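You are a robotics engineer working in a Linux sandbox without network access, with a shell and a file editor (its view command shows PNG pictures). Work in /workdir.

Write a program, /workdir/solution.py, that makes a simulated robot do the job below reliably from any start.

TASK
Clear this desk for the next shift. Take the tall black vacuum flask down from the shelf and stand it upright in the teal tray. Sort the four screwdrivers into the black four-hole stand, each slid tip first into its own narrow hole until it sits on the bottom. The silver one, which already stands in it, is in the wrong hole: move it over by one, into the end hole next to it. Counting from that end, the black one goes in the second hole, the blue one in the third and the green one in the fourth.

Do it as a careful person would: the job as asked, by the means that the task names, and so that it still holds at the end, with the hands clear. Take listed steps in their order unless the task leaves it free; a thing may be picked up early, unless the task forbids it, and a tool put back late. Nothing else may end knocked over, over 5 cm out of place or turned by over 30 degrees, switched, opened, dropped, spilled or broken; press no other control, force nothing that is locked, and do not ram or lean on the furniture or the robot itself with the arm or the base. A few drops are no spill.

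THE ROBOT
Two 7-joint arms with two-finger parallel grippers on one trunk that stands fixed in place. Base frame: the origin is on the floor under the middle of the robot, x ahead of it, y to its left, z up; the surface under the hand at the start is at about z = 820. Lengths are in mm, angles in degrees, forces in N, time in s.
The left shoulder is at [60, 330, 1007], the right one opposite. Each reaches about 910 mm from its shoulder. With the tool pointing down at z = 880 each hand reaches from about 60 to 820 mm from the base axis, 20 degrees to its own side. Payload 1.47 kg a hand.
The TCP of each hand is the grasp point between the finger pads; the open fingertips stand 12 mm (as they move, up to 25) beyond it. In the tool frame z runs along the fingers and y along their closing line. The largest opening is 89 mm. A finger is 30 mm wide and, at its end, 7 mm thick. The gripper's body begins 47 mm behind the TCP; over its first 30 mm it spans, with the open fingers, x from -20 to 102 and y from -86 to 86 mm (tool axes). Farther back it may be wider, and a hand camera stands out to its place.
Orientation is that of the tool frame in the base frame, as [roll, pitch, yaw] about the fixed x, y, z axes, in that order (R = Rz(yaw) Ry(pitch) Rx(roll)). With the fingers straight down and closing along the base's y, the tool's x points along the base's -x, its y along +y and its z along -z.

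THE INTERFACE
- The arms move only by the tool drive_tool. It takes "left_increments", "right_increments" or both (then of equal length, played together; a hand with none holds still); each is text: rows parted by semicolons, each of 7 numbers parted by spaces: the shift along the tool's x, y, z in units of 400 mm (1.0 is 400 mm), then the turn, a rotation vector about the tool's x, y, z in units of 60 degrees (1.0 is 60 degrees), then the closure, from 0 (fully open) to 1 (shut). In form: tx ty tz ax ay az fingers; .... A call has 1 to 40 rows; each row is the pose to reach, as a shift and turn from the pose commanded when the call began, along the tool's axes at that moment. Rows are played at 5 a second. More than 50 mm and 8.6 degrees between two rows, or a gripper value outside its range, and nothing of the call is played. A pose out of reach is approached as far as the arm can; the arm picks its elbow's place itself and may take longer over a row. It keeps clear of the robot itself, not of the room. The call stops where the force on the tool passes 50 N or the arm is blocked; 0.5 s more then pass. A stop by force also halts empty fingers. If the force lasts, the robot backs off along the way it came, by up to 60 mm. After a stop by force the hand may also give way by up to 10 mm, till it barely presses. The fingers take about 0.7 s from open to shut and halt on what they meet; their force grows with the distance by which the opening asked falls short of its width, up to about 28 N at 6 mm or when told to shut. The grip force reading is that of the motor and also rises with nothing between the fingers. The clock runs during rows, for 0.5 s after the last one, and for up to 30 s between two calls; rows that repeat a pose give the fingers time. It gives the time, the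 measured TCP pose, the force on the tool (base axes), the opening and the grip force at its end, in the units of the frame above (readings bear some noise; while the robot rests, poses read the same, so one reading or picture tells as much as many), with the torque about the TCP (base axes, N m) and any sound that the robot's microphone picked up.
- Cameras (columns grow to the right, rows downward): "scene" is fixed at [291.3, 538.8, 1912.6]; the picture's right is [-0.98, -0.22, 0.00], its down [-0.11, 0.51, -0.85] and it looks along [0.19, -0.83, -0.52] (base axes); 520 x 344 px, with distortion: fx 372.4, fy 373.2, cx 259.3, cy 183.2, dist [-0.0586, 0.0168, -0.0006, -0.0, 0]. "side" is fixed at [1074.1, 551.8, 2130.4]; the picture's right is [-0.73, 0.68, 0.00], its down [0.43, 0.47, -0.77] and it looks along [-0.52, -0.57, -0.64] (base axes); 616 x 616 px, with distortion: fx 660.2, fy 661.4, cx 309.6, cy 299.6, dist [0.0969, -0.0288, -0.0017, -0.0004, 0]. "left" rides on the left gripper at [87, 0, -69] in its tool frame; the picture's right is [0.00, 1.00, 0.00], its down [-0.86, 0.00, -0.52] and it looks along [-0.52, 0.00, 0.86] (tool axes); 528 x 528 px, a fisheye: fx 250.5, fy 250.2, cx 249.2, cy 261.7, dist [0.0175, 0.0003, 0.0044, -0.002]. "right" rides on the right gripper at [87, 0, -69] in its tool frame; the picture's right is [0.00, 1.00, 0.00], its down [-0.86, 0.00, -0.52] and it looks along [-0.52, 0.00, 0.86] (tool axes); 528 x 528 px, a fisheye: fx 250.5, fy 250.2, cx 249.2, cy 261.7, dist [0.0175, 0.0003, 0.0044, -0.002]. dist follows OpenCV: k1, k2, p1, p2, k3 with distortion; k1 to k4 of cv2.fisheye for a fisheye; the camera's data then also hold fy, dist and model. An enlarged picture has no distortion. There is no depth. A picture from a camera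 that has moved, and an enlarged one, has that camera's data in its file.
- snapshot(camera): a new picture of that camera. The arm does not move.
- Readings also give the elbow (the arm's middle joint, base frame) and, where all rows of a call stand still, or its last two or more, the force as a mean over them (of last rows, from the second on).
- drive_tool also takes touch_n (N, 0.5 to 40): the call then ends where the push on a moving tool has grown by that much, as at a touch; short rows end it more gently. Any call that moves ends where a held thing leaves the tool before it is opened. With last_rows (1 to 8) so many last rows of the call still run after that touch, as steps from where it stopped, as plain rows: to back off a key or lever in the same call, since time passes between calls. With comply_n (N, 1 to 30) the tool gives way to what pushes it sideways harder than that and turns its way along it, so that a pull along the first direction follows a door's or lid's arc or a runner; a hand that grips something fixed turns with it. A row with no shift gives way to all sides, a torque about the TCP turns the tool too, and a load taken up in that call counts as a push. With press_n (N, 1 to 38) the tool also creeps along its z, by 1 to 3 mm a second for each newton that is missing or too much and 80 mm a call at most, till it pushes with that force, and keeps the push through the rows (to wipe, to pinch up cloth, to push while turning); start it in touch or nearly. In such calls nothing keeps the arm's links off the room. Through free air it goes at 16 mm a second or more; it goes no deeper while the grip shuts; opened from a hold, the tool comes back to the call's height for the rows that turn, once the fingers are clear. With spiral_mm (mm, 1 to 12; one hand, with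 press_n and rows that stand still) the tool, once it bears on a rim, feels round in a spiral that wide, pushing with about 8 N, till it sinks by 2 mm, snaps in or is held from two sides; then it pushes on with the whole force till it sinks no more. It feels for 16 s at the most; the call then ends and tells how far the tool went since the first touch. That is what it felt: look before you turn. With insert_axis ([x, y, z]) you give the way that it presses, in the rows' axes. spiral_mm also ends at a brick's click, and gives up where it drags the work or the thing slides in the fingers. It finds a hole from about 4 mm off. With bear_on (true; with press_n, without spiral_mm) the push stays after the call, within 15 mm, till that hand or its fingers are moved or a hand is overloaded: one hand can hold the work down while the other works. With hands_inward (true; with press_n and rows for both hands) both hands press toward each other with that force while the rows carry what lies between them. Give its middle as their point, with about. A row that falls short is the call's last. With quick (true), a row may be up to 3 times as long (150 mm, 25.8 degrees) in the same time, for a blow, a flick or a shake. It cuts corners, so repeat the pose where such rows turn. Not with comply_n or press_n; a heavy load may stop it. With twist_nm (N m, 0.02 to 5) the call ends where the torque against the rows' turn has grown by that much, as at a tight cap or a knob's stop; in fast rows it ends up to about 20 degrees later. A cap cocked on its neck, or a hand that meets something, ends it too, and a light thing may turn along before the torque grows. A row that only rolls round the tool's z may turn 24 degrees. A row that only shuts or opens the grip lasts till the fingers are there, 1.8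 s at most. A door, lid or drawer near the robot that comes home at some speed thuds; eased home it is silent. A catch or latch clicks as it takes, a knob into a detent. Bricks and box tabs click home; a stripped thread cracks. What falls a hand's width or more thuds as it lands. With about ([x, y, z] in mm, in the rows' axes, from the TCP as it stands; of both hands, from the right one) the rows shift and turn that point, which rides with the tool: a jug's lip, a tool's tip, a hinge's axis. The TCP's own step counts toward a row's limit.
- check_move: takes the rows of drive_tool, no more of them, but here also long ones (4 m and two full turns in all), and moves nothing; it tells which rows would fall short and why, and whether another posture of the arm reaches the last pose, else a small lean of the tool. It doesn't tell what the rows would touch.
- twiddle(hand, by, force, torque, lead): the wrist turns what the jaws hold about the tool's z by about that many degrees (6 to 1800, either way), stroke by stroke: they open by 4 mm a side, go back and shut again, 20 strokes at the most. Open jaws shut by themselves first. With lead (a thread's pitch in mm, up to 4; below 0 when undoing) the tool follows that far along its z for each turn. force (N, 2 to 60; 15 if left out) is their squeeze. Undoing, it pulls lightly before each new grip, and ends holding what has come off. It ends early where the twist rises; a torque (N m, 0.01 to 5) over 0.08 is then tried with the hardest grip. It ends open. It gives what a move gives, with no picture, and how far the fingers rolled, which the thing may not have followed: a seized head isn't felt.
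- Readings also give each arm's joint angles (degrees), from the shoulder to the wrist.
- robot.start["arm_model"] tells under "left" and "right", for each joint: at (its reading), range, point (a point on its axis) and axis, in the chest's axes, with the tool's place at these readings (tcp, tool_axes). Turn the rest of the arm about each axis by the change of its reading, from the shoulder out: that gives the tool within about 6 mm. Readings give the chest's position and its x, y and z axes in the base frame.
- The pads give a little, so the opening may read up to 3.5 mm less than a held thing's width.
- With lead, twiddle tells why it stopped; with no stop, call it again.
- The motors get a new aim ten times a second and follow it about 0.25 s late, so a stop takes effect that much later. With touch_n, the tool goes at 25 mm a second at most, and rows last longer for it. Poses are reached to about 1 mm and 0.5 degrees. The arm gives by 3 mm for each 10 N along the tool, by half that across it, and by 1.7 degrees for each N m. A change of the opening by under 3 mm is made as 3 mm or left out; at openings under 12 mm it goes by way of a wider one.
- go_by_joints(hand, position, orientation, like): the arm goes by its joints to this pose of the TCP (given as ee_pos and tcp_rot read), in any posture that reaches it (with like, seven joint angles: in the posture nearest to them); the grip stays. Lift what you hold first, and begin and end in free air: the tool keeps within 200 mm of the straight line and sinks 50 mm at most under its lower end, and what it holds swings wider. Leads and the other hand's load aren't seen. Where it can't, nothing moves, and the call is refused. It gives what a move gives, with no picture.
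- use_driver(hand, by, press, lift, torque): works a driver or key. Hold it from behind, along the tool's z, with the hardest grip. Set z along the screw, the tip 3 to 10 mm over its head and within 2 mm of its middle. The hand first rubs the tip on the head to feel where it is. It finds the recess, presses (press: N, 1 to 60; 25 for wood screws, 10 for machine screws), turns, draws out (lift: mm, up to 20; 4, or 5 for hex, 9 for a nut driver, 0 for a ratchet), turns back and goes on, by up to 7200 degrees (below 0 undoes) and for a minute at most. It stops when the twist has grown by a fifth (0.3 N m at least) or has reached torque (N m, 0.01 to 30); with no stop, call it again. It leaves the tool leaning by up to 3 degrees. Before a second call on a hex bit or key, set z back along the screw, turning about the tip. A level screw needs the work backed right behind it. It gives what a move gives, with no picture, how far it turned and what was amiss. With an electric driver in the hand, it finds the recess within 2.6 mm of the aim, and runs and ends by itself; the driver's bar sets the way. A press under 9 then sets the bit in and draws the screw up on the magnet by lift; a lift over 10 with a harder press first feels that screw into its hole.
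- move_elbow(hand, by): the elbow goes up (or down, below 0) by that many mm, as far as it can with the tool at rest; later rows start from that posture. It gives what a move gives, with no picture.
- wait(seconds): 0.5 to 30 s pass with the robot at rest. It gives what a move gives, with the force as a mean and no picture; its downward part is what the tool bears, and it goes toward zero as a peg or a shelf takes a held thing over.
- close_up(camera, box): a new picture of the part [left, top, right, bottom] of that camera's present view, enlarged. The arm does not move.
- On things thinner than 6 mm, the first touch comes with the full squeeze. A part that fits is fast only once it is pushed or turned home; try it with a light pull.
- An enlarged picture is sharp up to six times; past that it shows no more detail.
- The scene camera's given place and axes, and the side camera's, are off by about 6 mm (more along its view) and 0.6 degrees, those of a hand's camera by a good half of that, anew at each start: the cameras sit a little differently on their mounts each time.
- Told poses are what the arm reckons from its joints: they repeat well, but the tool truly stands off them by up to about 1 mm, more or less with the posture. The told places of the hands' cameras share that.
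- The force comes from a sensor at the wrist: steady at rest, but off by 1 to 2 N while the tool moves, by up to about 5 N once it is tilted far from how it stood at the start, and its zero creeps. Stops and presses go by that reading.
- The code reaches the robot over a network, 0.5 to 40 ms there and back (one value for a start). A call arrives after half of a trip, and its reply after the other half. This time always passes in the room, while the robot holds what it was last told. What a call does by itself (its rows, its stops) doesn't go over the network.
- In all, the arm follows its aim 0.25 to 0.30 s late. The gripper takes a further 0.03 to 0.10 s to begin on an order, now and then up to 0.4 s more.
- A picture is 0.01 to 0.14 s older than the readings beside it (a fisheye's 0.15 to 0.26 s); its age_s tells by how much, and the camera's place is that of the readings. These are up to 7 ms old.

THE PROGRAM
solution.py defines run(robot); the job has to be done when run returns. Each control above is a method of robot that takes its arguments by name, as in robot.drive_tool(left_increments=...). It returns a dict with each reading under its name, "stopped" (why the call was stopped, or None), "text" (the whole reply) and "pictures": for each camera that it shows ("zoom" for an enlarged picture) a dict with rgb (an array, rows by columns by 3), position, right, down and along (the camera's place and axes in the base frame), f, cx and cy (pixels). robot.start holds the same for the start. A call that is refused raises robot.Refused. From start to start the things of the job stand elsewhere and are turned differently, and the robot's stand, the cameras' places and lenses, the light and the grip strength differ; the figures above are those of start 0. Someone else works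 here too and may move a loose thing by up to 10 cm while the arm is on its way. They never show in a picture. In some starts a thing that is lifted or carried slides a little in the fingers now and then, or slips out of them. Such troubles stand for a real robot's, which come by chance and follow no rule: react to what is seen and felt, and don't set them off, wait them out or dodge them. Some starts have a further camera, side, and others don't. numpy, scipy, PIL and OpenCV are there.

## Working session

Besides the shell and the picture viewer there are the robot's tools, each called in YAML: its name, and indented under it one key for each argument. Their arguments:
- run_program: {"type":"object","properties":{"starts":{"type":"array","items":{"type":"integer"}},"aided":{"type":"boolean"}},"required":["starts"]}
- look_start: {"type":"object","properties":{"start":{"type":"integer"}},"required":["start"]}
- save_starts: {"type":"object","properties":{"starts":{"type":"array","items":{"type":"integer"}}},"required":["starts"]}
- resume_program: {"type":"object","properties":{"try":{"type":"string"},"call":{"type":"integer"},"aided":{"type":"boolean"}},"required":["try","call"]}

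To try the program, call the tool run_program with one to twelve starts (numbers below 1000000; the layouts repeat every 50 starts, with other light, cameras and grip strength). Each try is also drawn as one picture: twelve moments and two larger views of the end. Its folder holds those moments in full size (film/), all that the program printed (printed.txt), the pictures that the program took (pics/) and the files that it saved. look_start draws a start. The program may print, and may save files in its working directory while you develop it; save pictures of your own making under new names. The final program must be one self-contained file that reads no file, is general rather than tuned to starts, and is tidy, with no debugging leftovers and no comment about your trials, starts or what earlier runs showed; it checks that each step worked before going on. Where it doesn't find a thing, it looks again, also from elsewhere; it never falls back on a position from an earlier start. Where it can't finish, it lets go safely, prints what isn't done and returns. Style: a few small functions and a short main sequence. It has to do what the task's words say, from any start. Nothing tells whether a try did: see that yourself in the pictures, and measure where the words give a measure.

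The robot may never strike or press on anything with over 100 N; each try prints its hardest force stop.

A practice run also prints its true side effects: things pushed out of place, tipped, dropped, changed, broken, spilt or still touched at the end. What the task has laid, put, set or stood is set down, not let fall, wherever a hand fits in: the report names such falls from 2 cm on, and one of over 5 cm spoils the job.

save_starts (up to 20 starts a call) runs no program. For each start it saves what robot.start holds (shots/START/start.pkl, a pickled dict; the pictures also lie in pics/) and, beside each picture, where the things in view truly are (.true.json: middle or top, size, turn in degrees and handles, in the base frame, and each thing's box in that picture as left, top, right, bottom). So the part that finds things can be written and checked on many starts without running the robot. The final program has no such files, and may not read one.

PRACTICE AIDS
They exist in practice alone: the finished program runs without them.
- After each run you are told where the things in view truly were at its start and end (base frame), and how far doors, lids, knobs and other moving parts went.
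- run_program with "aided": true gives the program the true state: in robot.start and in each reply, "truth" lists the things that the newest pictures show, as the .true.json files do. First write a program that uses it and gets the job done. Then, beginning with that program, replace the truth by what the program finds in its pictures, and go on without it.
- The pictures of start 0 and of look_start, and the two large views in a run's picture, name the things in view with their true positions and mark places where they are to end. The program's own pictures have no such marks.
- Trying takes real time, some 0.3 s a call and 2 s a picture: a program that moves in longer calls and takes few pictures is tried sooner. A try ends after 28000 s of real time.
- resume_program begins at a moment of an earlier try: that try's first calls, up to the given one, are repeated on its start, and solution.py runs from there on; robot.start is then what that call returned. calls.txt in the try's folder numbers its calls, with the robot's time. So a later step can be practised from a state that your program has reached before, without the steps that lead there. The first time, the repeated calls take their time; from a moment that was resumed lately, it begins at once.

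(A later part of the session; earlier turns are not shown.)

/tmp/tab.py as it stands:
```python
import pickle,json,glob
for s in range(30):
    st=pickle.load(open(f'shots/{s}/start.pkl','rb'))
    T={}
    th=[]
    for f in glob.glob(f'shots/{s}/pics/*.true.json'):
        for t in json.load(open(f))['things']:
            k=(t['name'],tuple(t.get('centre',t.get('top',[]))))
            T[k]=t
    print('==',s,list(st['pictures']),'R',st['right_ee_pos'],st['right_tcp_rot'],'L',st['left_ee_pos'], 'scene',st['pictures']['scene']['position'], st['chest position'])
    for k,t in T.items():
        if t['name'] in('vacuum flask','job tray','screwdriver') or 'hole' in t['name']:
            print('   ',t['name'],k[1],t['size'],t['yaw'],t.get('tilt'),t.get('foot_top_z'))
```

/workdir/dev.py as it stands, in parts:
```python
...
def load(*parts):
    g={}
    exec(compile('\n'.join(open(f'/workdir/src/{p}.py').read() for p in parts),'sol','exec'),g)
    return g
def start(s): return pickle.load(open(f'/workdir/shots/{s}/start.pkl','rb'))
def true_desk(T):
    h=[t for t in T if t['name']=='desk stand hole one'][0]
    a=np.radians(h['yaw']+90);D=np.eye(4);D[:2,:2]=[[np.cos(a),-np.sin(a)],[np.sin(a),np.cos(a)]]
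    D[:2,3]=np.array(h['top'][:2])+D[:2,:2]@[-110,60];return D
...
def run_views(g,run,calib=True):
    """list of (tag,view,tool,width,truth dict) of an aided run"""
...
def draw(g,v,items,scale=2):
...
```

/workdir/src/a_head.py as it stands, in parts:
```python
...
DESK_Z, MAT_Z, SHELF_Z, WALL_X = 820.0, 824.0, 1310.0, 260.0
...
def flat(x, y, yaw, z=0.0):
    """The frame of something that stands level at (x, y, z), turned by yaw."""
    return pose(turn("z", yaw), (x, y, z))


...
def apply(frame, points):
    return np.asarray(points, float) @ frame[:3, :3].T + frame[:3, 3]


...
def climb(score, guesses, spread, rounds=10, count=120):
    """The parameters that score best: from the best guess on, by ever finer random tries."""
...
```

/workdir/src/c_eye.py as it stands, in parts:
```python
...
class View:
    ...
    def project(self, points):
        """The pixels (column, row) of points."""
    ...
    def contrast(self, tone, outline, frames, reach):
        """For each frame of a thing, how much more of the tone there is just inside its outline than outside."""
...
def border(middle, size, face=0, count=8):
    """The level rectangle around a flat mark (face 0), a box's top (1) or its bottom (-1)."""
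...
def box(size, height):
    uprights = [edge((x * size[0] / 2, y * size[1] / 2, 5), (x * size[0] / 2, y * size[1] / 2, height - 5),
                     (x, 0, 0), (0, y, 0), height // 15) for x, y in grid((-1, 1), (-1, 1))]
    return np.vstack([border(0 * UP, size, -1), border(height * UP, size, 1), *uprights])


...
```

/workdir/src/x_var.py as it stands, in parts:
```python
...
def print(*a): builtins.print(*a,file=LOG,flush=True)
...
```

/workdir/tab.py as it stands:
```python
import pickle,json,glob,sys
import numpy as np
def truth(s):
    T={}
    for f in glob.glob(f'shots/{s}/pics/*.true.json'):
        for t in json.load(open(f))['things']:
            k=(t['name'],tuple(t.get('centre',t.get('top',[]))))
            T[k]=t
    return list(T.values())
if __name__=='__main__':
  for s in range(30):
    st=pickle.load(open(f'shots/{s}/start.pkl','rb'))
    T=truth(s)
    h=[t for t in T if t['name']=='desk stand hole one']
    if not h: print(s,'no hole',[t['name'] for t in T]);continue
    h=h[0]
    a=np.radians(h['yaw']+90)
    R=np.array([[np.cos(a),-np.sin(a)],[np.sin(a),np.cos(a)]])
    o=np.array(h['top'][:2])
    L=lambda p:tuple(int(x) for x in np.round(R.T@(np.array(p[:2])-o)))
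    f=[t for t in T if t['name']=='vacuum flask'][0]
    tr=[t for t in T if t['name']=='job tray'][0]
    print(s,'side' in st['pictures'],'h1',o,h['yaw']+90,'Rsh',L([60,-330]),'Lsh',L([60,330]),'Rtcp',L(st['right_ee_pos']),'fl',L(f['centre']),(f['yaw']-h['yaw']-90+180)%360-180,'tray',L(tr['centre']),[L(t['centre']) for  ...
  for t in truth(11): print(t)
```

```bash
cd /workdir && cat src/x_aided.py; cat dev.py; cat t4.py
```

```text
# ---- aided experiment
import pickle,time,builtins
LOG=open('log.txt','w')
def print(*a): builtins.print(*a,file=LOG,flush=True)
np.set_printoptions(precision=1,suppress=True,linewidth=200)
class Spy:
    """logs every change of truth"""
    def __init__(s,robot):
        s.robot=robot;s.start=robot.start;s.Refused=robot.Refused;s.last={};s.n=0;s.T={};s.pics=[]
        h=[t for t in robot.start['truth'] if t['name']=='desk stand hole one'][0]
        D=flat(h['top'][0],h['top'][1],h['yaw']+90)@flat(-110,60,0);s.to=np.linalg.inv(D);s.yaw=h['yaw']+90
        s.note(robot.start,'start')
    def note(s,r,name):
        drivers=[]
        for t in r.get('truth',[]):
            if t['name'] in('vacuum flask','job tray','desk stand hole one','desk stand hole four'):
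                s.T[t['name']]=np.r_[apply(s.to,t.get('centre',t.get('top'))),wrap(t['yaw']-s.yaw),t.get('tilt',0)]
            if t['name'].startswith('screwdriver'):
                drivers.append(np.r_[apply(s.to,t['centre']),wrap(t['yaw']-s.yaw),t['tilt']])
        s.drivers=drivers
        s.truth=r.get('truth')
    def __getattr__(s,name):
        def call(**kw):
            old=dict(s.T);od=s.drivers
            r=getattr(s.robot,name)(**kw);s.n+=1;s.note(r,name)
            p=apply(s.to,r['right_ee_pos']) if 'right_ee_pos' in r else None
            for k in old:
                if np.abs(old[k]-s.T[k])[:4].max()>2.5 and 'four' not in k and not(k=='vacuum flask' and r.get('right_grasp_force',0)>10): print('  CHANGE',s.n,name,k,old[k],s.T[k],'tcp',p)
            if r.get('right_grasp_force',0)<5 and len(od)==len(s.drivers):
                for a,b in zip(od,s.drivers):
                    if a[4]>45 and b[4]>45 and 2.5<np.abs(a-b)[:4].max() and np.abs(a-b)[1]!=50: print('  CHANGE',s.n,name,'driver',a,b,'tcp',p)
            if r.get('stopped'): print('  STOP',s.n,name,r['stopped'][:110])
            return r
        return call
def tr_flask(spy):
    x,y,z,a,t=spy.T['vacuum flask'];return flat(x-23*np.cos(np.radians(a)),y-23*np.sin(np.radians(a)),a,z-106)
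def status(cell,arm,tag):
    T=arm.tool();spy=cell.robot
    c=spy.snapshot(camera=arm.hand)['pictures'][arm.hand]
    if arm.read('grasp_force')>10:
        I=np.linalg.inv(T);fl=spy.T['vacuum flask']
        for d in spy.drivers+[fl]:
            if np.linalg.norm(d[:3]-T[:3,3])<85: print('  HELD',tag,apply(I,d[:3]),d[3:])
    spy.pics.append((tag,arm.hand,T,float(arm.read('grip_width')),c,spy.truth,dict(cell.reply,pictures=None)))
    print(spy.n,tag,'t',cell.reply['time_s'],'p',T[:3,3],'F',cell.to_desk[:3,:3]@arm.read('contact_force'),'M',(cell.to_desk[:3,:3]@arm.read('wrist_torque')*100),'w',arm.read('grip_width'),arm.read('grasp_force'),'q',arm.joints().round())
    print('      fl',spy.T['vacuum flask'],'tr',spy.T['job tray'][[0,1,3]],'h1',spy.T['desk stand hole one'][[0,1,3]],'sd',*[d.round().astype(int) for d in spy.drivers])
def yaw_of(v): return np.degrees(np.arctan2(v[1],v[0]))
def handle_grip(side,obl,h,dip): return backed(pose(heading(-side*(90+obl),dip),(BAR_AT,0,h)),12)
def carry_way(flask,G,dest,yaw,floor):
    a=yaw-yaw_of(G[:3,2]);f=flask[:3,3];h=yaw_of(flask[:3,0])
    F=lambda x,y,a,z: flat(x,y,a,z)@G
    return [backed(flask@G,90),flask@G,F(f[0],f[1],h,f[2]+12),F(20,f[1],h,f[2]+12),
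       F(0,(f[1]+dest[1])/2,(h+a)/2,1150),F(10,dest[1],a,900),F(dest[0]-35,dest[1],a,865),F(dest[0]-35,dest[1],a,floor+10),F(*dest,a,floor+10),F(*dest,a,floor-8),backed(F(*dest,a,floor),90)]
def hand_gap(cell,poses,opening,without):
    b=hand_balls(opening);return gaps(placed(in_rows(poses),b),b[:,3],cell.obstacles(None,without)).min()
def do_flask(cell):
    spy=cell.robot;arm=cell.right
    arm.grip(30)
    for attempt in range(4):
        flask=cell.things['flask']=tr_flask(spy);h=yaw_of(flask[:3,0]);side=np.sign(h)
        grips=[handle_grip(side,o,z,d) for z,d in((138,12),(138,0),(110,0),(110,-12)) for o in (10,0,20)]
        grips=[G for G in grips if hand_gap(cell,[backed(flask@G,90),flask@G],30,['flask'])>8]
        way=arm.choose((carry_way(flask,G,(120,105),yaw,828) for G in grips[:4] for yaw in (20,5,30)),['flask','tray'])
        if way is None:
            if len(grips): print('skip flask');return
            d=np.clip(np.radians(side*105-max(abs(h),60)*side)*50,-35,35)
            x,y=flask[:2,3]
            p=lambda x,y:backed(pose(heading(0,10),(x,y,SHELF_Z+65)),24)
            way=[p(x-110,y+d/2),p(x-53,y+d/2),p(160,y+d/2),p(160,y-1.5*d),p(100,y-1.5*d)]
            arm.travel(way,['flask']);arm.grip(0);status(cell,arm,'preroll')
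            arm.move(way[1]);arm.drive(shifted(way[2],(8,0,0)),step=5,touch_n=12);status(cell,arm,'pressed')
            arm.drive(shifted(arm.tool(),(0,-2*d,0)),step=4,press_n=9);status(cell,arm,'rolled')
            arm.move(backed(arm.tool(),70));arm.grip(30);continue
        arm.travel(way,['flask','tray']);status(cell,arm,'pregrasp')
        if np.abs(tr_flask(spy)-flask)[:2,3].max()>3: print('MOVED flask');continue
        arm.move(way[1],step=15);status(cell,arm,'at')
        arm.grip(0);arm.move(way[2],step=6);status(cell,arm,'lifted')
        for k in (3,4,5,6,8):
            arm.move(*([way[7]] if k==8 else []),way[k],step=25);status(cell,arm,f'carry{k}')
        print(arm.drive(way[9],step=2,touch_n=5));status(cell,arm,'down')
        arm.grip(30);arm.move(backed(arm.tool(),90),step=20);status(cell,arm,'left')
        cell.things['flask']=tr_flask(spy);return
def upright(hole,yaw,z,dip=0): return backed(pose(heading(yaw,dip),(*hole[:2],z)),19 if dip==0 else 10)
def holes(spy):
    a,b=spy.T['desk stand hole one'][:3],spy.T['desk stand hole four'][:3];return np.linspace(a,b,4)
def insert(cell,arm,k,yaw,dip=0):
    spy=cell.robot
    arm.move(upright(holes(spy)[k],yaw,1010,dip));status(cell,arm,'over');hole=holes(spy)[k]
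    arm.move(upright(hole,yaw,1010,dip));arm.drive(upright(hole,yaw,922,dip),step=5,touch_n=4);status(cell,arm,'in')
    arm.grip(26);arm.load=np.zeros((0,4));arm.move(shifted(backed(arm.tool(),60),(0,0,20)),step=15);status(cell,arm,'released')
def do_drivers(cell):
    spy=cell.robot;arm=cell.right;arm.grip(30)
    H=holes(spy);U=lambda k,y,z:upright(H[k],y,z,30)
    way=arm.choose([[backed(U(1,y,931),80),U(1,y,931),U(1,y,1010),U(0,y,1010),U(0,y,931),backed(U(0,y,931),60)] for y in (80,65,50,0)],['stand'])
    arm.travel(way,['stand']);yaw=yaw_of(way[0][:3,2]);status(cell,arm,'presilver')
    H=holes(spy)
    arm.move(U(1,yaw,931),step=15);arm.grip(0);status(cell,arm,'silver')
    arm.move(U(1,yaw,1010),step=15);status(cell,arm,'lifted')
    insert(cell,arm,0,yaw,30)
    for k,name in enumerate(DRIVER_ORDER[1:],1):
        c=np.array([38,-175-50*k,826,-90]);H=holes(spy)
        for attempt in range(3):
            a=c[3]+90;P=flat(c[0],c[1],a)@pose(heading(180,90),(-41,0,845.5))
            way=arm.choose([[backed(P,90),P,backed(P,90),shifted(backed(upright(H[k],y,1020),130),(-50,0,0)),upright(H[k],y,1010),upright(H[k],y,931),backed(upright(H[k],y,931),60)] for y in (85,75,65,50)],['stand'])
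            arm.travel(way,['stand']);arm.grip(36);status(cell,arm,'pre'+name)
            d=min([d for d in spy.drivers if d[4]>70],key=lambda d:np.linalg.norm(d[:2]-c[:2]))
            if np.linalg.norm(d[:2]-c[:2])<3: break
            print('MOVED',name,d);c=d
        arm.move(P,step=15);arm.grip(0);status(cell,arm,'grip');arm.move(way[2],step=15);status(cell,arm,'lifted')
        arm.move(way[3]);status(cell,arm,'aim')
        insert(cell,arm,k,yaw_of(way[3][:3,2]))
def run(robot):
    spy=Spy(robot);cell=Cell(spy);cell.place_desk(spy.to)
    cell.things={'flask':tr_flask(spy),'tray':flat(130,105,0,824),'stand':flat(110,-105,0,820)}
    try:
        arm=cell.right
        t=time.time()
        arm.travel(arm.choose([[pose(heading(y,60),(0,-120,1080))] for y in (30,0,60,-20)]));status(cell,arm,'deskview')
        fy=cell.things['flask'][1,3]
        for dy in (-120,80):
            arm.travel(arm.choose([[pose(heading(-dy/4+y,0),(-40,fy+dy,1380))] for y in (0,20,-20)]));status(cell,arm,'flaskview')
        do_flask(cell)
        do_drivers(cell)
    except Exception as e:
        import traceback;print(traceback.format_exc())
    finally:
        pickle.dump((spy.to,spy.pics),open('pics.pkl','wb'))
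import pickle,json,glob,time,sys
import numpy as np
np.set_printoptions(precision=1,suppress=True,linewidth=200)
from tab import truth
def load(*parts):
    g={}
    exec(compile('\n'.join(open(f'/workdir/src/{p}.py').read() for p in parts),'sol','exec'),g)
    return g
def start(s): return pickle.load(open(f'/workdir/shots/{s}/start.pkl','rb'))
def true_desk(T):
    h=[t for t in T if t['name']=='desk stand hole one'][0]
    a=np.radians(h['yaw']+90);D=np.eye(4);D[:2,:2]=[[np.cos(a),-np.sin(a)],[np.sin(a),np.cos(a)]]
    D[:2,3]=np.array(h['top'][:2])+D[:2,:2]@[-110,60];return D
def true_flask(T,D):
    f=[t for t in T if t['name']=='vacuum flask'][0]
    c=D[:3,:3].T@(np.array(f['centre'])-D[:3,3]);y=(f['yaw']-np.degrees(np.arctan2(D[1,0],D[0,0]))+180)%360-180
    return np.array([c[0]-23*np.cos(np.radians(y)),c[1]-23*np.sin(np.radians(y)),y])
def run_views(g,run,calib=True):
    """list of (tag,view,tool,width,truth dict) of an aided run"""
    to,P=pickle.load(open(f'/workdir/runs/{run}/pics.pkl','rb'));out=[];best=(np.zeros(3),0)
    for tag,hand,T,w,c,tr,rep in P[:3]:
        if w>87 and calib:
            T=tool_of(g,c,to);e=g['camera_error'](g['View'](c,to),T)
            if e[1]>best[1]: best=e
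    for tag,hand,T,w,c,tr,rep in P:
        T=tool_of(g,c,to);v=g['View'](c,to);v.frame[:3,3]+=T[:3,:3]@best[0];g['hide_gripper'](v,T,w)
        yaw0=-np.degrees(np.arctan2(to[1,0],to[0,0]));D={}
        for t in tr:
            if 'yaw' in t: D.setdefault(t['name'],[]).append(np.r_[g['apply'](to,t.get('centre',t.get('top'))),g['wrap'](t['yaw']-yaw0),t.get('tilt',0)])
        out.append((tag,v,T,w,D))
    return out,best
def tool_of(g,c,to):
    F=to@g['pose'](np.array([c['right'],c['down'],c['along']]).T,c['position'])
    a=np.arctan2(.52,.857);M=g['pose'](np.array([[0,1,0],[-np.cos(a),0,-np.sin(a)],[-np.sin(a),0,np.cos(a)]]).T,(87,0,-69))
    return F@np.linalg.inv(M)
def draw(g,v,items,scale=2):
    import cv2
    im=(255*(v.picture['rgb'][...,::-1]/255.)**.7).astype(np.uint8);im[v.shown<.5]=im[v.shown<.5]*np.array([.6,.6,1])+np.array([0,0,0])
    im=cv2.resize(im,None,fx=scale,fy=scale,interpolation=cv2.INTER_CUBIC)
    for o,F in items:
        eye=F[:3,:3].T@(v.frame[:3,3]-F[:3,3]);ray=g['unit'](o[:,:3]-eye)
        p=o[:,:3]+g['unit'](np.cross(o[:,3:6],ray))*o[:,9:];k=(ray*o[:,3:6]).sum(1)*(ray*o[:,6:9]).sum(1)<=0
        for u in v.project(g['apply'](F,p[k])): cv2.circle(im,tuple(((u+.5)*scale-.5).round().astype(int).tolist()),1,(0,255,255),-1)
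    return im
from dev import *
g=load('a_head','c_eye','d_find');globals().update(g)
def xyz(F): return np.r_[F[:2,3],np.degrees(np.arctan2(F[1,0],F[0,0]))]
to,P=pickle.load(open('runs/012_start2/pics.pkl','rb'))
for k in (0,1,3,13): print(np.round(np.linalg.inv(P[k][2])@tool_of(g,P[k][4],to),4)[:3].ravel().tolist())
for run in ('012_start0','012_start1','012_start2','012_start5','012_start6'):
    V,best=run_views(g,run);print(run,best)
    f=V[1][4]['vacuum flask'][0];ft=np.r_[f[0]-23*np.cos(np.radians(f[3])),f[1]-23*np.sin(np.radians(f[3])),f[3]]
    for idx in ([1],[2],[1,2]):
        t=time.time();F,sc=find_flask([V[i][1] for i in idx],SHELF_Z,(150,230),(-620,-140));print(' flask',idx,xyz(F)-ft,round(sc,2),round(time.time()-t,1))
    t=time.time();Ft,sc=find_tray([V[0][1]],grid(np.arange(60,260,20),np.arange(-20,260,20),np.arange(-90,90,15)));print(' tray',xyz(Ft)-V[0][4]['job tray'][0][[0,1,2]]*[1,1,0],round(sc,2),round(time.time()-t,1))
    t=time.time();Fs,sc=find_stand([V[0][1]],grid(np.arange(20,240,12),np.arange(-300,100,12),np.arange(-90,90,12)));print(' stand',xyz(Fs)-[110,-105,0],round(sc,2),round(time.time()-t,1))
    if run=='012_start2':
        a=draw(g,V[0][1],[(box(TRAY_SIZE,25),Ft),(box(STAND_SIZE,75),Fs),(border([*MAT_MIDDLE,MAT_Z],MAT_SIZE,count=30),np.eye(4))])
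        b=draw(g,V[2][1],[(FLASK_BODY,flat(*ft,SHELF_Z)),(FLASK_HANDLE,flat(*ft,SHELF_Z))])
        cv2.imwrite('v/m.png',np.hstack([a,b[:,200:900]]))
```

```bash
cd /workdir && sed -i 's|(x, 0, 0), (0, y, 0), height // 15)|(x, 0, 0), (0, y, 0), int(height // 15))|' src/c_eye.py && python t4.py
```

```text
[1.0, 0.0005, 0.0036, -0.3923, -0.0006, 0.9999, 0.0008, 0.5525, -0.0036, -0.0008, 1.0, -0.5764]
[1.0, 0.0028, 0.0035, -0.005, -0.0028, 1.0, 0.0012, 0.3683, -0.0035, -0.0012, 1.0, -0.791]
[1.0, 0.0007, 0.0038, 0.006, -0.0006, 1.0001, 0.0002, 0.5536, -0.0039, -0.0002, 1.0001, -0.5687]
[1.0, 0.0015, 0.0015, -0.1263, -0.0016, 1.0, 0.0002, 0.3342, -0.0015, -0.0001, 1.0, -0.7994]
012_start0 (array([-1.7, -0.6, -2. ]), np.float64(0.6871099339909373))
 flask [1] [   0.8    2.6 -192.2] 0.25 0.1
 flask [2] [2.2 1.4 4.4] 0.63 0.1
 flask [1, 2] [1.1 1.7 5.6] 0.44 0.2
 tray [-1.6  5.1  0.1] 0.87 0.1
 stand [-0.6  0.5  0.2] 0.44 0.6
012_start1 (array([-2.8, -1.1,  6.8]), np.float64(0.6792062482063702))
 flask [1] [ 1.5  2.2 -0.2] 0.26 0.1
 flask [2] [  1.6  -1.  199.9] 0.44 0.1
 flask [1, 2] [0.2 0.3 1.4] 0.32 0.2
 tray [-3.3 -3.5 -0. ] 0.72 0.1
 stand [-2.4 -0.8  0.3] 0.39 0.6
012_start2 (array([ 2.6,  2.5, -8.2]), np.float64(0.6092218135170685))
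 flask [1] [3.7 3.9 2. ] 0.53 0.1
 flask [2] [ 3.3 -1.4 -8.3] 0.58 0.1
 flask [1, 2] [-0.4  0.7  1.5] 0.53 0.2
 tray [0.2 0.3 0.1] 0.75 0.1
 stand [ 0.3  0.2 -0.1] 0.46 0.6
012_start5 (array([-0.2,  0.8, -0.3]), np.float64(0.6116579745114791))
 flask [1] [ 4.3  0.8 17. ] 0.31 0.1
 flask [2] [ 3.7 -3.8 -2.4] 0.52 0.1
 flask [1, 2] [ 3.1 -3.  -3.7] 0.41 0.2
 tray [ 3.1 -2.9 -0.4] 0.73 0.1
 stand [ 1.2 -1.7 -0.1] 0.38 0.5
012_start6 (array([-0.1,  3.1, -2.5]), np.float64(0.6034044002988638))
 flask [1] [  2.    1.9 111.9] 0.36 0.1
 flask [2] [  0.8   0.7 189.2] 0.39 0.1
 flask [1, 2] [  1.    0.8 112.1] 0.32 0.2
 tray [-0.2  4.6 -0.3] 0.82 0.1
 stand [-1.2  0.3 -0.4] 0.38 0.6
```

View /workdir/v/m.png

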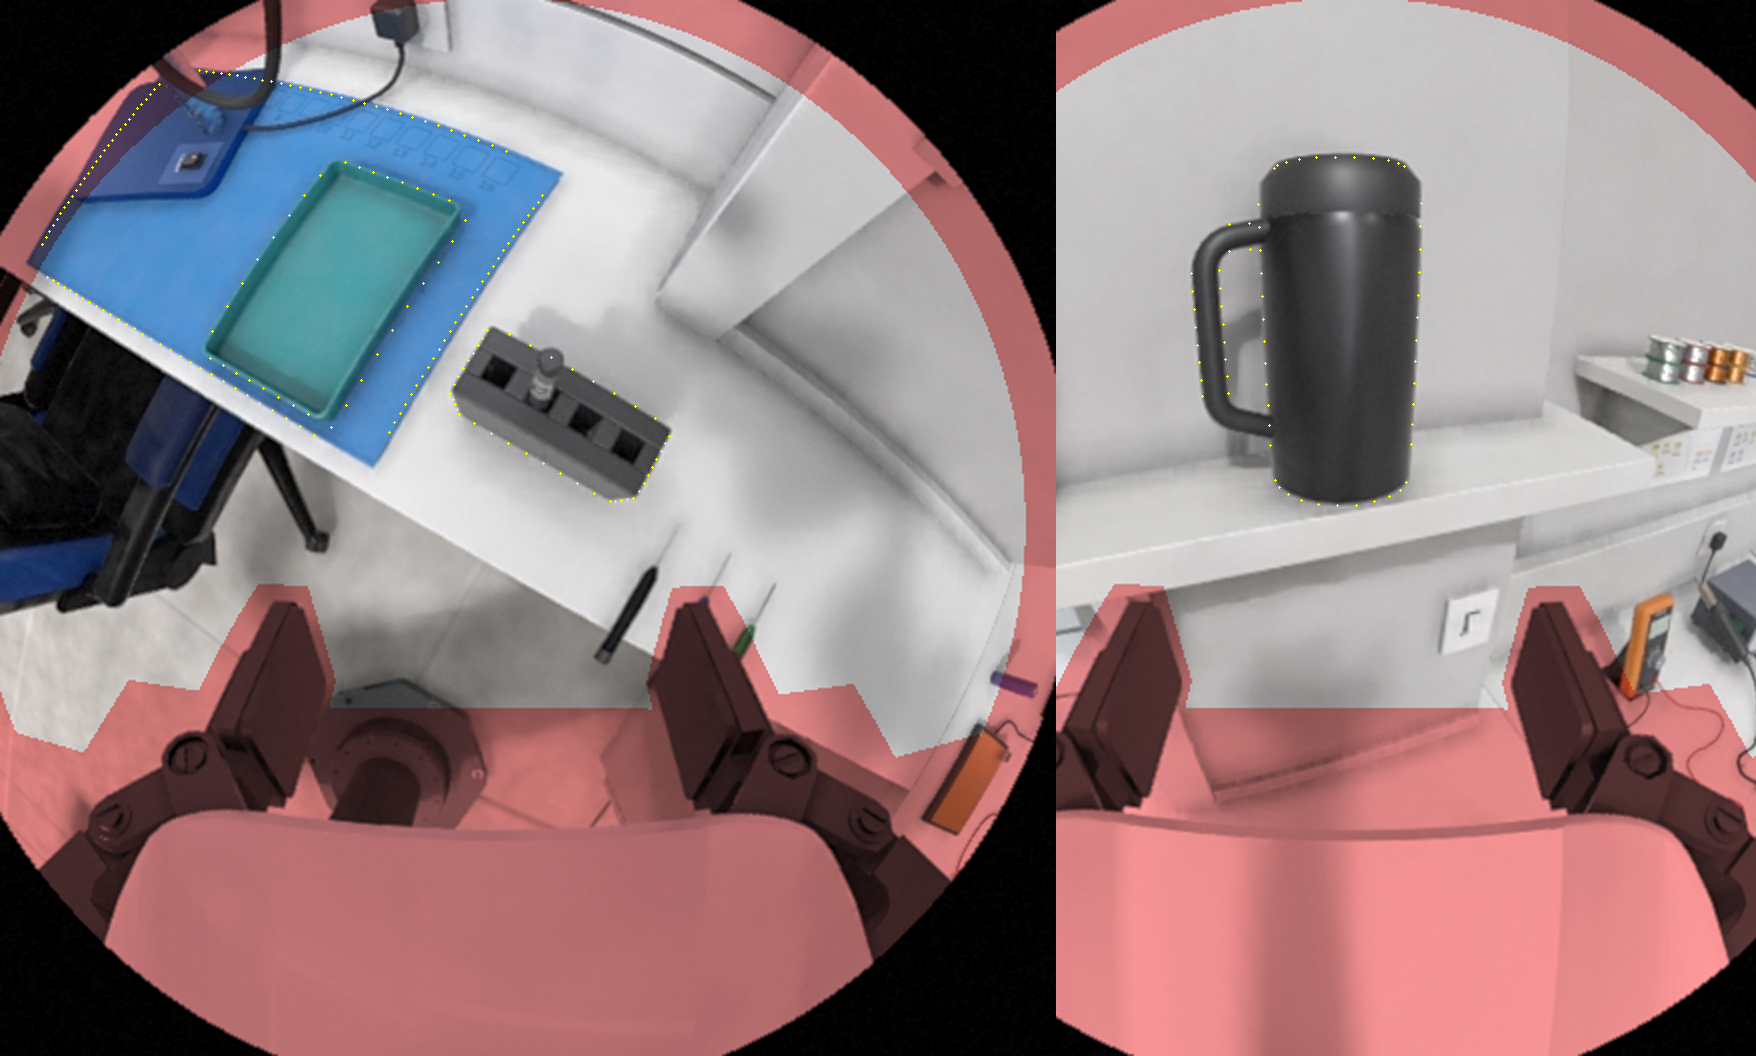

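```bash
cd /workdir && python - <<'E'
from dev import *
for t in truth(0): print({k:v for k,v in t.items() if k!='box'})
g=load('a_head','c_eye','d_find');globals().update(g)
for run in ('012_start0','012_start1','012_start2','012_start3','012_start5','012_start6'):
    V,best=run_views(g,run);print(run,[v[0] for v in V])
    v=V[0][1]
    def sc(P,r):
        return np.array([v.contrast('blue',border(np.array([(p[0]+p[1])/2,p[2]+260,MAT_Z]),(p[1]-p[0],520),count=30),np.eye(4)[None],r)[0] for p in P])
    p=climb(lambda P:sc(P,4),[18,318,0],(4,4,4),8,30)[0];p=climb(lambda P:sc(P,1.5),p,(2,2,2),8,30);print(' mat',p)
    def sc(P,r):
        return np.array([v.contrast('teal',box(p[2:4],p[4]),flat(p[0],p[1],0,MAT_Z)[None],r)[0] for p in P])
    p=climb(lambda P:sc(P,4),[130,105,200,130,25],(4,4,4,4,0),8,30)[0];p=climb(lambda P:sc(P,1.5),p,(2,2,2,2,0),8,30);print(' tray',p)
E
```

```text
{'name': 'vacuum flask', 'centre': [585.0, -622.0, 1416.0], 'size': [146.0, 100.0, 212.0], 'yaw': 31.0, 'tilt': 0, 'foot_top_z': [1310.0, 1522.0]}
{'name': 'job tray', 'centre': [771.0, -346.0, 836.0], 'size': [130.0, 200.0, 25.0], 'yaw': -135.0, 'tilt': 0, 'foot_top_z': [824.0, 849.0]}
{'name': 'screwdriver', 'centre': [622.0, -471.0, 890.0], 'size': [13.0, 12.0, 124.0], 'yaw': -135.0, 'tilt': 3, 'foot_top_z': [828.0, 952.0]}
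{'name': 'desk stand hole one', 'top': [640.0, -449.0, 828.0], 'size': [17.0, 17.0], 'yaw': -135.0}
{'name': 'screwdriver', 'centre': [473.0, -515.0, 826.0], 'size': [13.0, 12.0, 124.0], 'yaw': -135.0, 'tilt': 90, 'foot_top_z': [820.0, 832.0]}
{'name': 'desk stand hole two', 'top': [619.0, -470.0, 828.0], 'size': [17.0, 17.0], 'yaw': -135.0}
{'name': 'screwdriver', 'centre': [437.0, -550.0, 826.0], 'size': [13.0, 12.0, 124.0], 'yaw': -135.0, 'tilt': 90, 'foot_top_z': [820.0, 832.0]}
{'name': 'desk stand hole three', 'top': [598.0, -491.0, 828.0], 'size': [17.0, 17.0], 'yaw': -135.0}
{'name': 'screwdriver', 'centre': [402.0, -586.0, 826.0], 'size': [13.0, 12.0, 124.0], 'yaw': -135.0, 'tilt': 90, 'foot_top_z': [817.0, 835.0]}
{'name': 'desk stand hole four', 'top': [576.0, -513.0, 828.0], 'size': [17.0, 17.0], 'yaw': -135.0}
{'name': 'light bar wall switch', 'centre': [398.0, -879.0, 1067.0], 'handles': [[396.0, -877.0, 1067.0]], 'moves': 'turns', 'axis': [0.71, 0.71, 0.0], 'pivot': [400.0, -881.0, 1066.0], 'now': 12.0, 'shut_open': [-12.0, 12.0]}
{'name': 'solder reel', 'centre': [226.0, -1117.0, 1353.0], 'size': [54.0, 53.0, 26.0], 'yaw': -135.0, 'tilt': 0, 'foot_top_z': [1340.0, 1366.0]}
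{'name': 'ceramic fuse', 'centre': [64.0, -771.0, 824.0], 'size': [30.0, 9.0, 9.0], 'yaw': -115.0, 'tilt': 0, 'foot_top_z': [820.0, 829.0]}
{'name': 'solder reel', 'centre': [226.0, -1117.0, 1379.0], 'size': [54.0, 53.0, 26.0], 'yaw': -95.0, 'tilt': 0, 'foot_top_z': [1366.0, 1392.0]}
{'name': 'lithium cell', 'centre': [230.0, -930.0, 852.0], 'size': [18.0, 18.0, 65.0], 'yaw': -135.0, 'tilt': 0, 'foot_top_z': [820.0, 885.0]}
{'name': 'contact plate', 'centre': [106.0, -884.0, 832.0], 'size': [100.0, 130.0, 24.0], 'yaw': -135.0, 'tilt': 0, 'foot_top_z': [820.0, 844.0]}
012_start0 ['deskview', 'flaskview', 'flaskview', 'preroll', 'pressed', 'rolled', 'pregrasp', 'at', 'lifted', 'carry3', 'carry4', 'carry5', 'carry6', 'carry8', 'down', 'left', 'presilver', 'silver', 'lifted', 'over', 'in', 'released', 'preblack', 'grip', 'lifted', 'aim', 'over', 'in', 'released', 'preblue', 'grip', 'lifted', 'aim', 'over', 'in', 'released', 'pregreen', 'grip', 'lifted', 'aim', 'over', 'in', 'released']
 mat (array([ 17.9, 315.5,  -2.4]), np.float64(0.5806048662757212))
 tray (array([128.2, 108.3, 200.8, 123.9,  25. ]), np.float64(0.8293307565347917))
012_start1 ['deskview', 'flaskview', 'flaskview', 'preroll', 'pressed', 'rolled', 'pregrasp', 'at', 'lifted', 'carry3', 'carry4', 'carry5', 'carry6', 'carry8', 'down', 'left', 'presilver', 'silver', 'lifted', 'over', 'in', 'released', 'preblack', 'grip', 'lifted', 'aim', 'over', 'in', 'released', 'preblue', 'grip', 'lifted', 'aim', 'over', 'in', 'released', 'pregreen', 'grip', 'lifted', 'aim', 'over', 'in', 'released']
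 mat (array([ 17.1, 311.6,  -4.8]), np.float64(0.5925556133481694))
 tray (array([126.3, 105.3, 199. , 123.2,  25. ]), np.float64(0.8211984392870462))
012_start2 ['deskview', 'flaskview', 'flaskview', 'pregrasp', 'at', 'lifted', 'carry3', 'carry4', 'carry5', 'carry6', 'carry8', 'down', 'left', 'presilver', 'silver', 'lifted', 'over', 'in', 'released', 'preblack', 'grip', 'lifted', 'aim', 'over', 'in', 'released', 'preblue', 'grip', 'lifted', 'aim', 'over', 'in', 'released', 'pregreen', 'grip', 'lifted', 'aim', 'over', 'in', 'released']
 mat (array([ 20.1, 319.6,  -2.8]), np.float64(0.6102612762458696))
 tray (array([130.2, 109. , 200.8, 124.3,  25. ]), np.float64(0.8264040423407991))
012_start3 ['deskview', 'flaskview', 'flaskview', 'preroll', 'pressed', 'rolled', 'preroll', 'pressed', 'rolled']
 mat (array([ 19.8, 317.6,  -3.6]), np.float64(0.6042135188296335))
 tray (array([129.5, 107.5, 201.2, 125.2,  25. ]), np.float64(0.8345520671650587))
012_start5 ['deskview', 'flaskview', 'flaskview', 'pregrasp', 'at', 'lifted', 'carry3', 'carry4', 'carry5', 'carry6', 'carry8', 'down', 'left', 'presilver', 'silver', 'lifted', 'over', 'in', 'released', 'preblack', 'grip', 'lifted', 'aim', 'over', 'in', 'released', 'preblue', 'grip', 'lifted', 'aim', 'over', 'in', 'released', 'pregreen', 'grip', 'lifted', 'aim', 'over', 'in', 'released']
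 mat (array([ 24.1, 321.1,  -5.2]), np.float64(0.572925435695999))
 tray (array([132.2, 105.1, 201.1, 123.9,  25. ]), np.float64(0.8177796291602615))
012_start6 ['deskview', 'flaskview', 'flaskview', 'preroll', 'pressed', 'rolled', 'pregrasp', 'at', 'lifted', 'carry3', 'carry4', 'carry5', 'carry6', 'carry8', 'down', 'left', 'presilver', 'silver', 'lifted', 'over', 'in', 'released', 'preblack', 'grip', 'lifted', 'aim', 'over', 'in', 'released', 'preblue', 'grip', 'lifted', 'aim', 'over', 'in', 'released', 'pregreen', 'grip', 'lifted', 'aim', 'over', 'in', 'released']
 mat (array([ 21.1, 316.7,  -3. ]), np.float64(0.5767261457066442))
 tray (array([129.6, 107.6, 200.5, 124.2,  25. ]), np.float64(0.8160089925977078))
```

```bash
cd /workdir && python - <<'E'
from dev import *
g=load('a_head','c_eye','d_find');globals().update(g)
ims=[]
for run in ('012_start6','012_start1','012_start0'):
    V,best=run_views(g,run)
    f=V[1][4]['vacuum flask'][0];ft=np.r_[f[0]-23*np.cos(np.radians(f[3])),f[1]-23*np.sin(np.radians(f[3])),f[3]];print(ft)
    pre=[v for v in V if v[0]=='pregrasp'][0];f=pre[4]['vacuum flask'][0];fp=np.r_[f[0]-23*np.cos(np.radians(f[3])),f[1]-23*np.sin(np.radians(f[3])),f[3]]
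    ims.append(np.hstack([draw(g,v[1],[(FLASK_BODY,flat(*p,SHELF_Z)),(FLASK_HANDLE,flat(*p,SHELF_Z))],1)[:400] for v,p in ((V[1],ft),(V[2],ft),(pre,fp))]))
cv2.imwrite('v/m.png',np.vstack(ims))
E
```

```text
[ 194.  -248.9  -47. ]
[ 192.2 -234.7  -59. ]
[ 187.9 -243.5   76. ]
```

View /workdir/v/m.png

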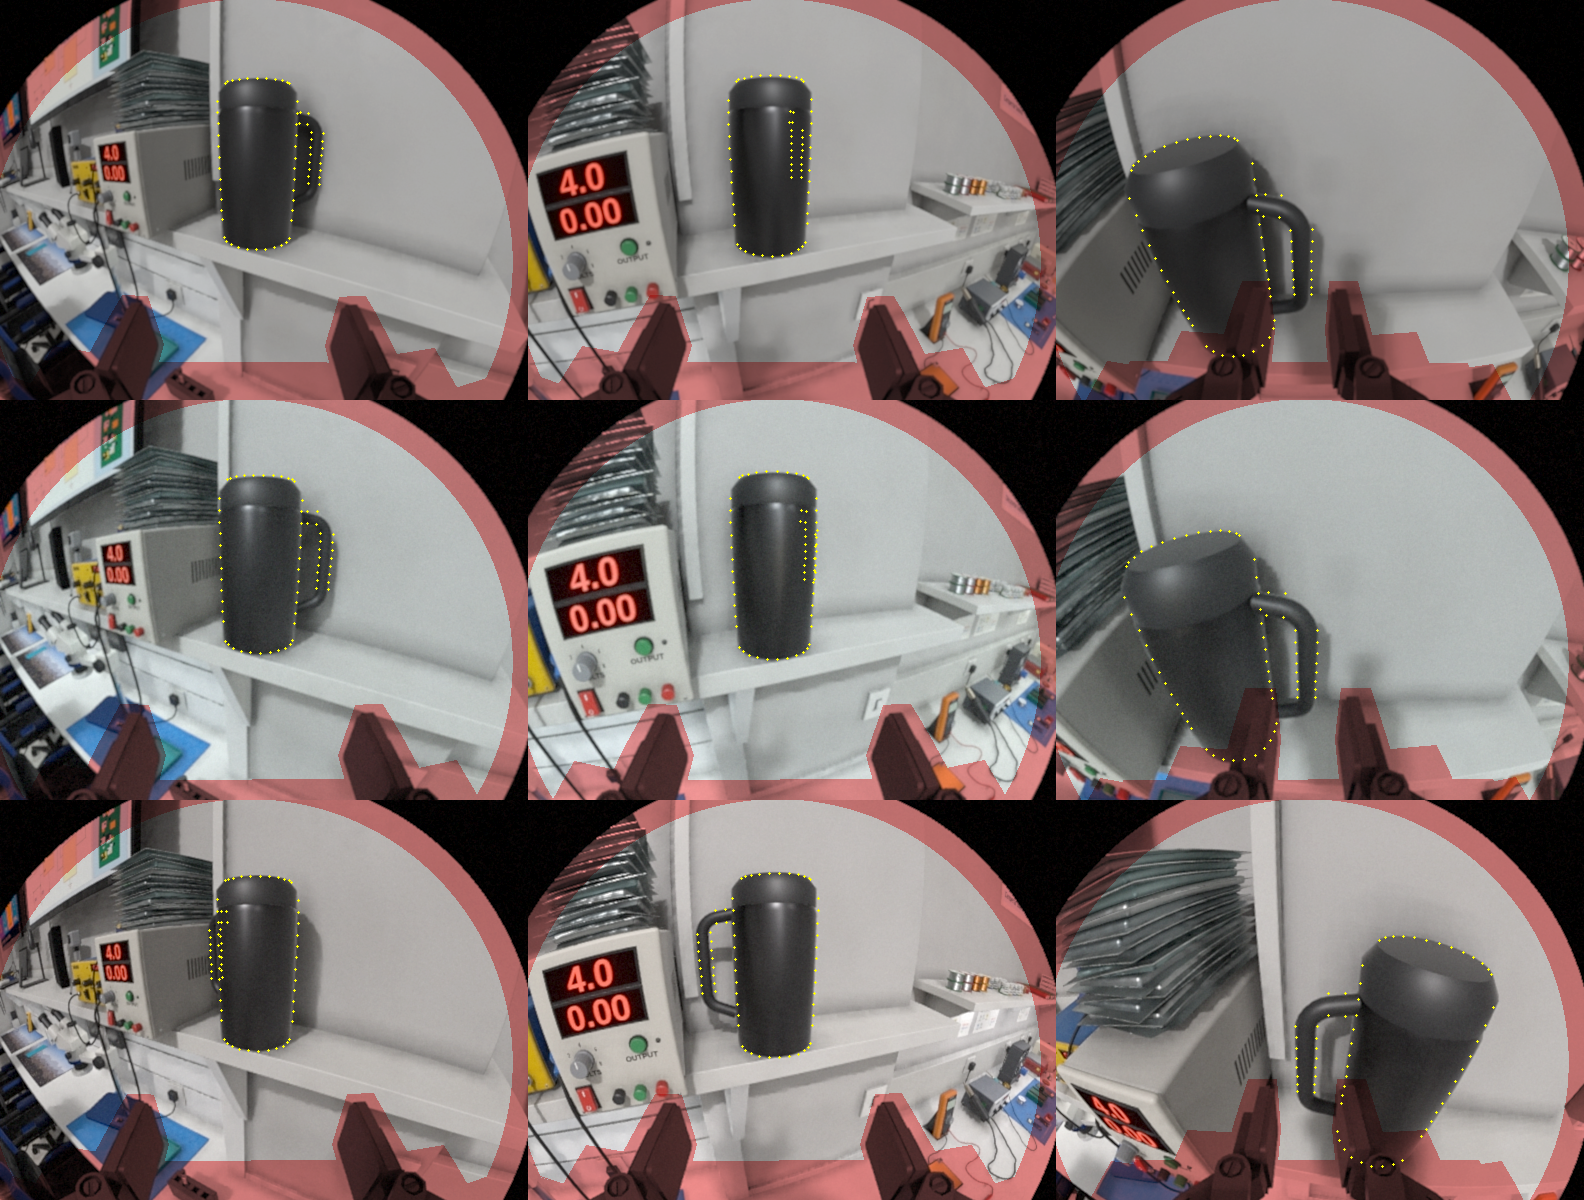

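```bash
cd /workdir && python - <<'E'
from dev import *
g=load('a_head','c_eye','d_find');globals().update(g)
ims=[]
for run,tag in (('012_start2',2),('012_start2','pregrasp'),('012_start6','pregrasp'),('012_start5','pregrasp')):
    V,best=run_views(g,run)
    v=V[tag] if isinstance(tag,int) else [v for v in V if v[0]==tag][0]
    f=v[4]['vacuum flask'][0];ft=np.r_[f[0]-23*np.cos(np.radians(f[3])),f[1]-23*np.sin(np.radians(f[3])),f[3]]
    F=flat(*ft,SHELF_Z);print(ft,np.linalg.inv(F)@v[1].frame[:,3])
    S=2.5;xs=np.arange(-60,105,1/S);zs=np.arange(225,-10,-1/S)
    X,Z=np.meshgrid(xs,zs);P=apply(F,np.stack([X,0*X,Z],-1))
    im=cv2.remap((255*(v[1].picture['rgb'][...,::-1]/255.)**.6).astype(np.uint8),v[1].project(P).astype(np.float32),None,cv2.INTER_CUBIC)
    for x in range(-60,105,10): cv2.line(im,(int((x+60)*S),0),(int((x+60)*S),999),(0,255,255) if x%50==0 else (0,150,0),1)
    for z in range(0,225,10): cv2.line(im,(0,int((225-z)*S)),(999,int((225-z)*S)),(0,255,255) if z%50==0 else (0,150,0),1)
    ims.append(im)
cv2.imwrite('v/m.png',np.hstack(ims))
E
```

```text
[ 199.5 -357.1   98. ] [146.1 294.9 160.    1. ]
[ 199.5 -357.1   98. ] [109.4 156.4 263.    1. ]
[ 210.9 -223.3 -100. ] [ 114.6 -149.8  259.3    1. ]
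[ 197. -189.  -90.] [ 112.1 -146.8  259.1    1. ]
```

View /workdir/v/m.png

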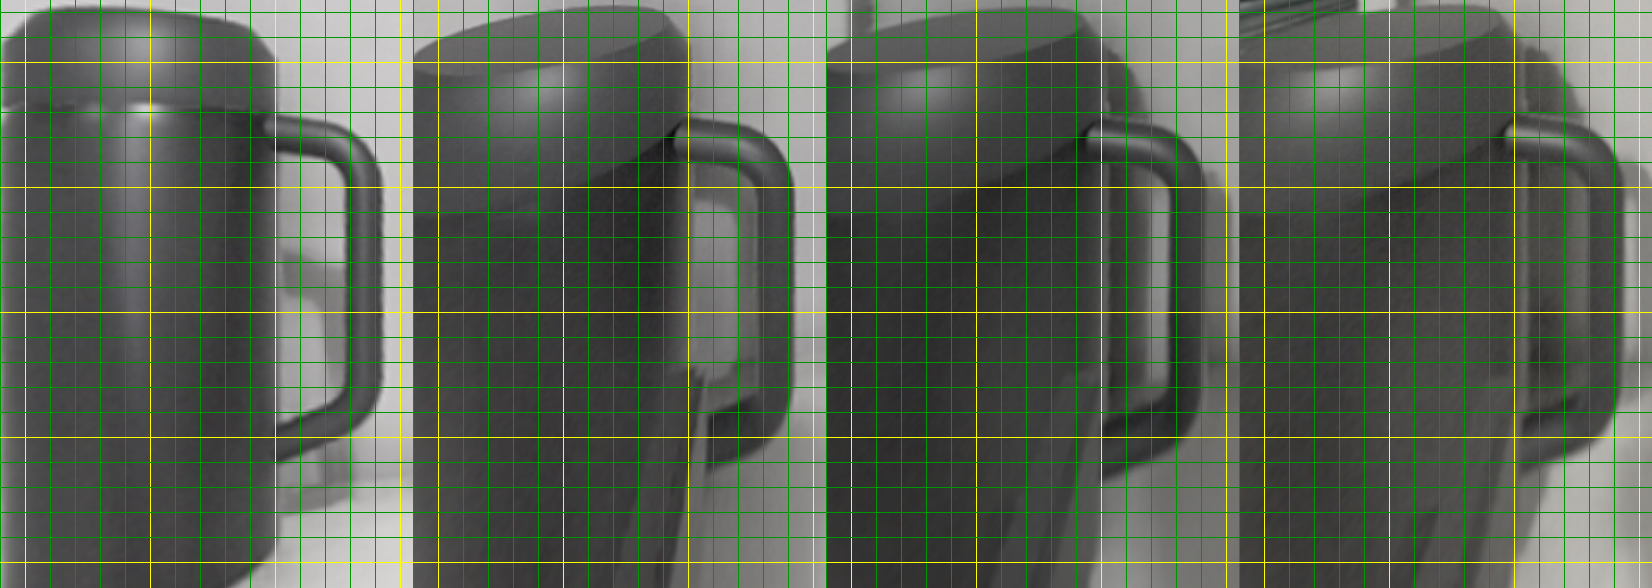

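```bash
cd /workdir && python - <<'E'
from dev import *
import cv2
ims=[]
for s in range(30):
    st=start(s);D=true_desk(truth(s));I=np.linalg.inv(D)
    print(s,I[:2,3],np.degrees(np.arctan2(I[1,0],I[0,0])).round(),{k:(I[:3,:3]@p['position']+I[:3,3]).round().astype(int).tolist() for k,p in st['pictures'].items()})
    im=st['pictures']['scene']['rgb'][...,::-1].copy();im=cv2.resize(im,(312,206));cv2.putText(im,str(s),(5,20),0,.7,(0,255,255),2);ims.append(im)
cv2.imwrite('v/m.png',np.vstack([np.hstack(ims[i:i+5]) for i in range(0,30,5)]))
E
```

```text
0 [-660.  -195.1] 45.0 {'scene': [-835, 392, 1913], 'right': [-88, -627, 1299], 'left': [-724, 208, 1299], 'side': [-291, 955, 2130]}
1 [-660.  -195.1] 45.0 {'scene': [-568, 512, 2006], 'right': [-88, -627, 1299], 'left': [-724, 208, 1299], 'side': [50, 742, 2334]}
2 [-660.  -195.1] 45.0 {'scene': [-578, 343, 2114], 'right': [-88, -627, 1299], 'left': [-723, 207, 1298], 'side': [-1089, 1009, 2328]}
3 [-510.1 -145.6] 45.0 {'scene': [-479, 640, 1860], 'right': [-33, -530, 1299], 'left': [-574, 257, 1299], 'side': [-743, 1173, 2317]}
4 [-660.  -195.1] 45.0 {'scene': [-541, 441, 2072], 'right': [-88, -627, 1299], 'left': [-723, 208, 1299], 'side': [-978, 1176, 2223]}
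5 [-560.3  -95.4] 45.0 {'scene': [-717, 634, 1770], 'right': [12, -528, 1299], 'left': [-624, 308, 1299], 'side': [-715, -1092, 1948]}
6 [-660.  -195.1] 45.0 {'scene': [-515, 689, 1843], 'right': [-88, -627, 1299], 'left': [-724, 208, 1299], 'side': [-745, 1270, 2257]}
7 [-660.  -195.1] 45.0 {'scene': [-540, 473, 2048], 'right': [-88, -627, 1299], 'left': [-724, 209, 1299], 'side': [-915, 1144, 2309]}
8 [-560.3 -144.9] 45.0 {'scene': [-511, 664, 1836], 'right': [12, -577, 1299], 'left': [-624, 258, 1299], 'side': [-770, 1221, 2267]}
9 [-660.  -195.1] 45.0 {'scene': [-669, 596, 1851], 'right': [-87, -626, 1299], 'left': [-723, 208, 1299], 'side': [-1000, 1119, 2275]}
10 [-560.3 -144.9] 45.0 {'scene': [-560, 343, 2083], 'right': [12, -577, 1299], 'left': [-625, 258, 1299], 'side': [-115, 896, 2204]}
11 [-610. -245.] 0.0 {'scene': [-718, -1398, 2300], 'right': [-370, -575, 1299], 'left': [-370, 86, 1299], 'side': [-415, -883, 1846]}
12 [-560.3 -144.9] 45.0 {'scene': [-431, 503, 2037], 'right': [13, -576, 1299], 'left': [-623, 259, 1299], 'side': [152, 739, 2304]}
13 [-610. -245.] 0.0 {'scene': [-380, 553, 1766], 'right': [-369, -574, 1299], 'left': [-369, 85, 1299], 'side': [-663, 1125, 2159]}
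14 [-660.  -195.1] 45.0 {'scene': [-663, 642, 1806], 'right': [-88, -628, 1299], 'left': [-723, 208, 1299], 'side': [-996, 1189, 2195]}
15 [-660.  -195.1] 45.0 {'scene': [-754, 554, 1831], 'right': [-87, -626, 1299], 'left': [-723, 208, 1299], 'side': [-1146, 1045, 2240]}
16 [-660.  -195.1] 45.0 {'scene': [-545, 480, 2042], 'right': [-88, -627, 1300], 'left': [-724, 208, 1299], 'side': [-951, 1197, 2216]}
17 [-660.  -195.1] 45.0 {'scene': [-854, 610, 2252], 'right': [-86, -626, 1299], 'left': [-723, 208, 1299], 'side': [-125, 862, 2244]}
18 [-660.  -195.1] 45.0 {'scene': [-690, 535, 1915], 'right': [-88, -626, 1299], 'left': [-724, 209, 1299], 'side': [-1089, 1082, 2258]}
19 [-660.  -195.1] 45.0 {'scene': [-694, 355, 2054], 'right': [-87, -627, 1299], 'left': [-723, 208, 1299], 'side': [86, 517, 2053]}
20 [-660.  -195.1] 45.0 {'scene': [-636, 504, 1982], 'right': [-87, -626, 1297], 'left': [-724, 208, 1298], 'side': [-48, 623, 1981]}
21 [-660.  -195.1] 45.0 {'scene': [-821, 605, 2279], 'right': [-87, -627, 1299], 'left': [-723, 208, 1299], 'side': [-124, 594, 2026]}
22 [-660.  -195.1] 45.0 {'scene': [-637, 518, 1958], 'right': [-87, -626, 1300], 'left': [-723, 209, 1299], 'side': [-41, 624, 1970]}
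23 [-610. -245.] 0.0 {'scene': [135, 588, 1824], 'right': [-370, -574, 1299], 'left': [-370, 86, 1299], 'side': [-807, 978, 2261]}
24 [-560.3 -144.9] 45.0 {'scene': [-637, 447, 1975], 'right': [12, -577, 1299], 'left': [-624, 258, 1299], 'side': [-96, 880, 2221]}
25 [-660.  -195.1] 45.0 {'scene': [-562, 407, 2085], 'right': [-87, -626, 1299], 'left': [-723, 209, 1299], 'side': [174, -704, 2084]}
26 [-660.  -195.1] 45.0 {'scene': [-493, 570, 1985], 'right': [-88, -627, 1299], 'left': [-724, 208, 1299], 'side': [58, -737, 2109]}
27 [-660.  -195.1] 45.0 {'scene': [-511, -1034, 1757], 'right': [-87, -626, 1299], 'left': [-723, 209, 1299], 'side': [-1079, 648, 2023]}
28 [-610. -245.] 0.0 {'scene': [-282, -726, 2038], 'right': [-370, -576, 1299], 'left': [-370, 85, 1299], 'side': [-510, 420, 2319]}
29 [-660.  -195.1] 45.0 {'scene': [-715, 289, 2076], 'right': [-87, -627, 1299], 'left': [-723, 208, 1299], 'side': [-4, 477, 2084]}
```

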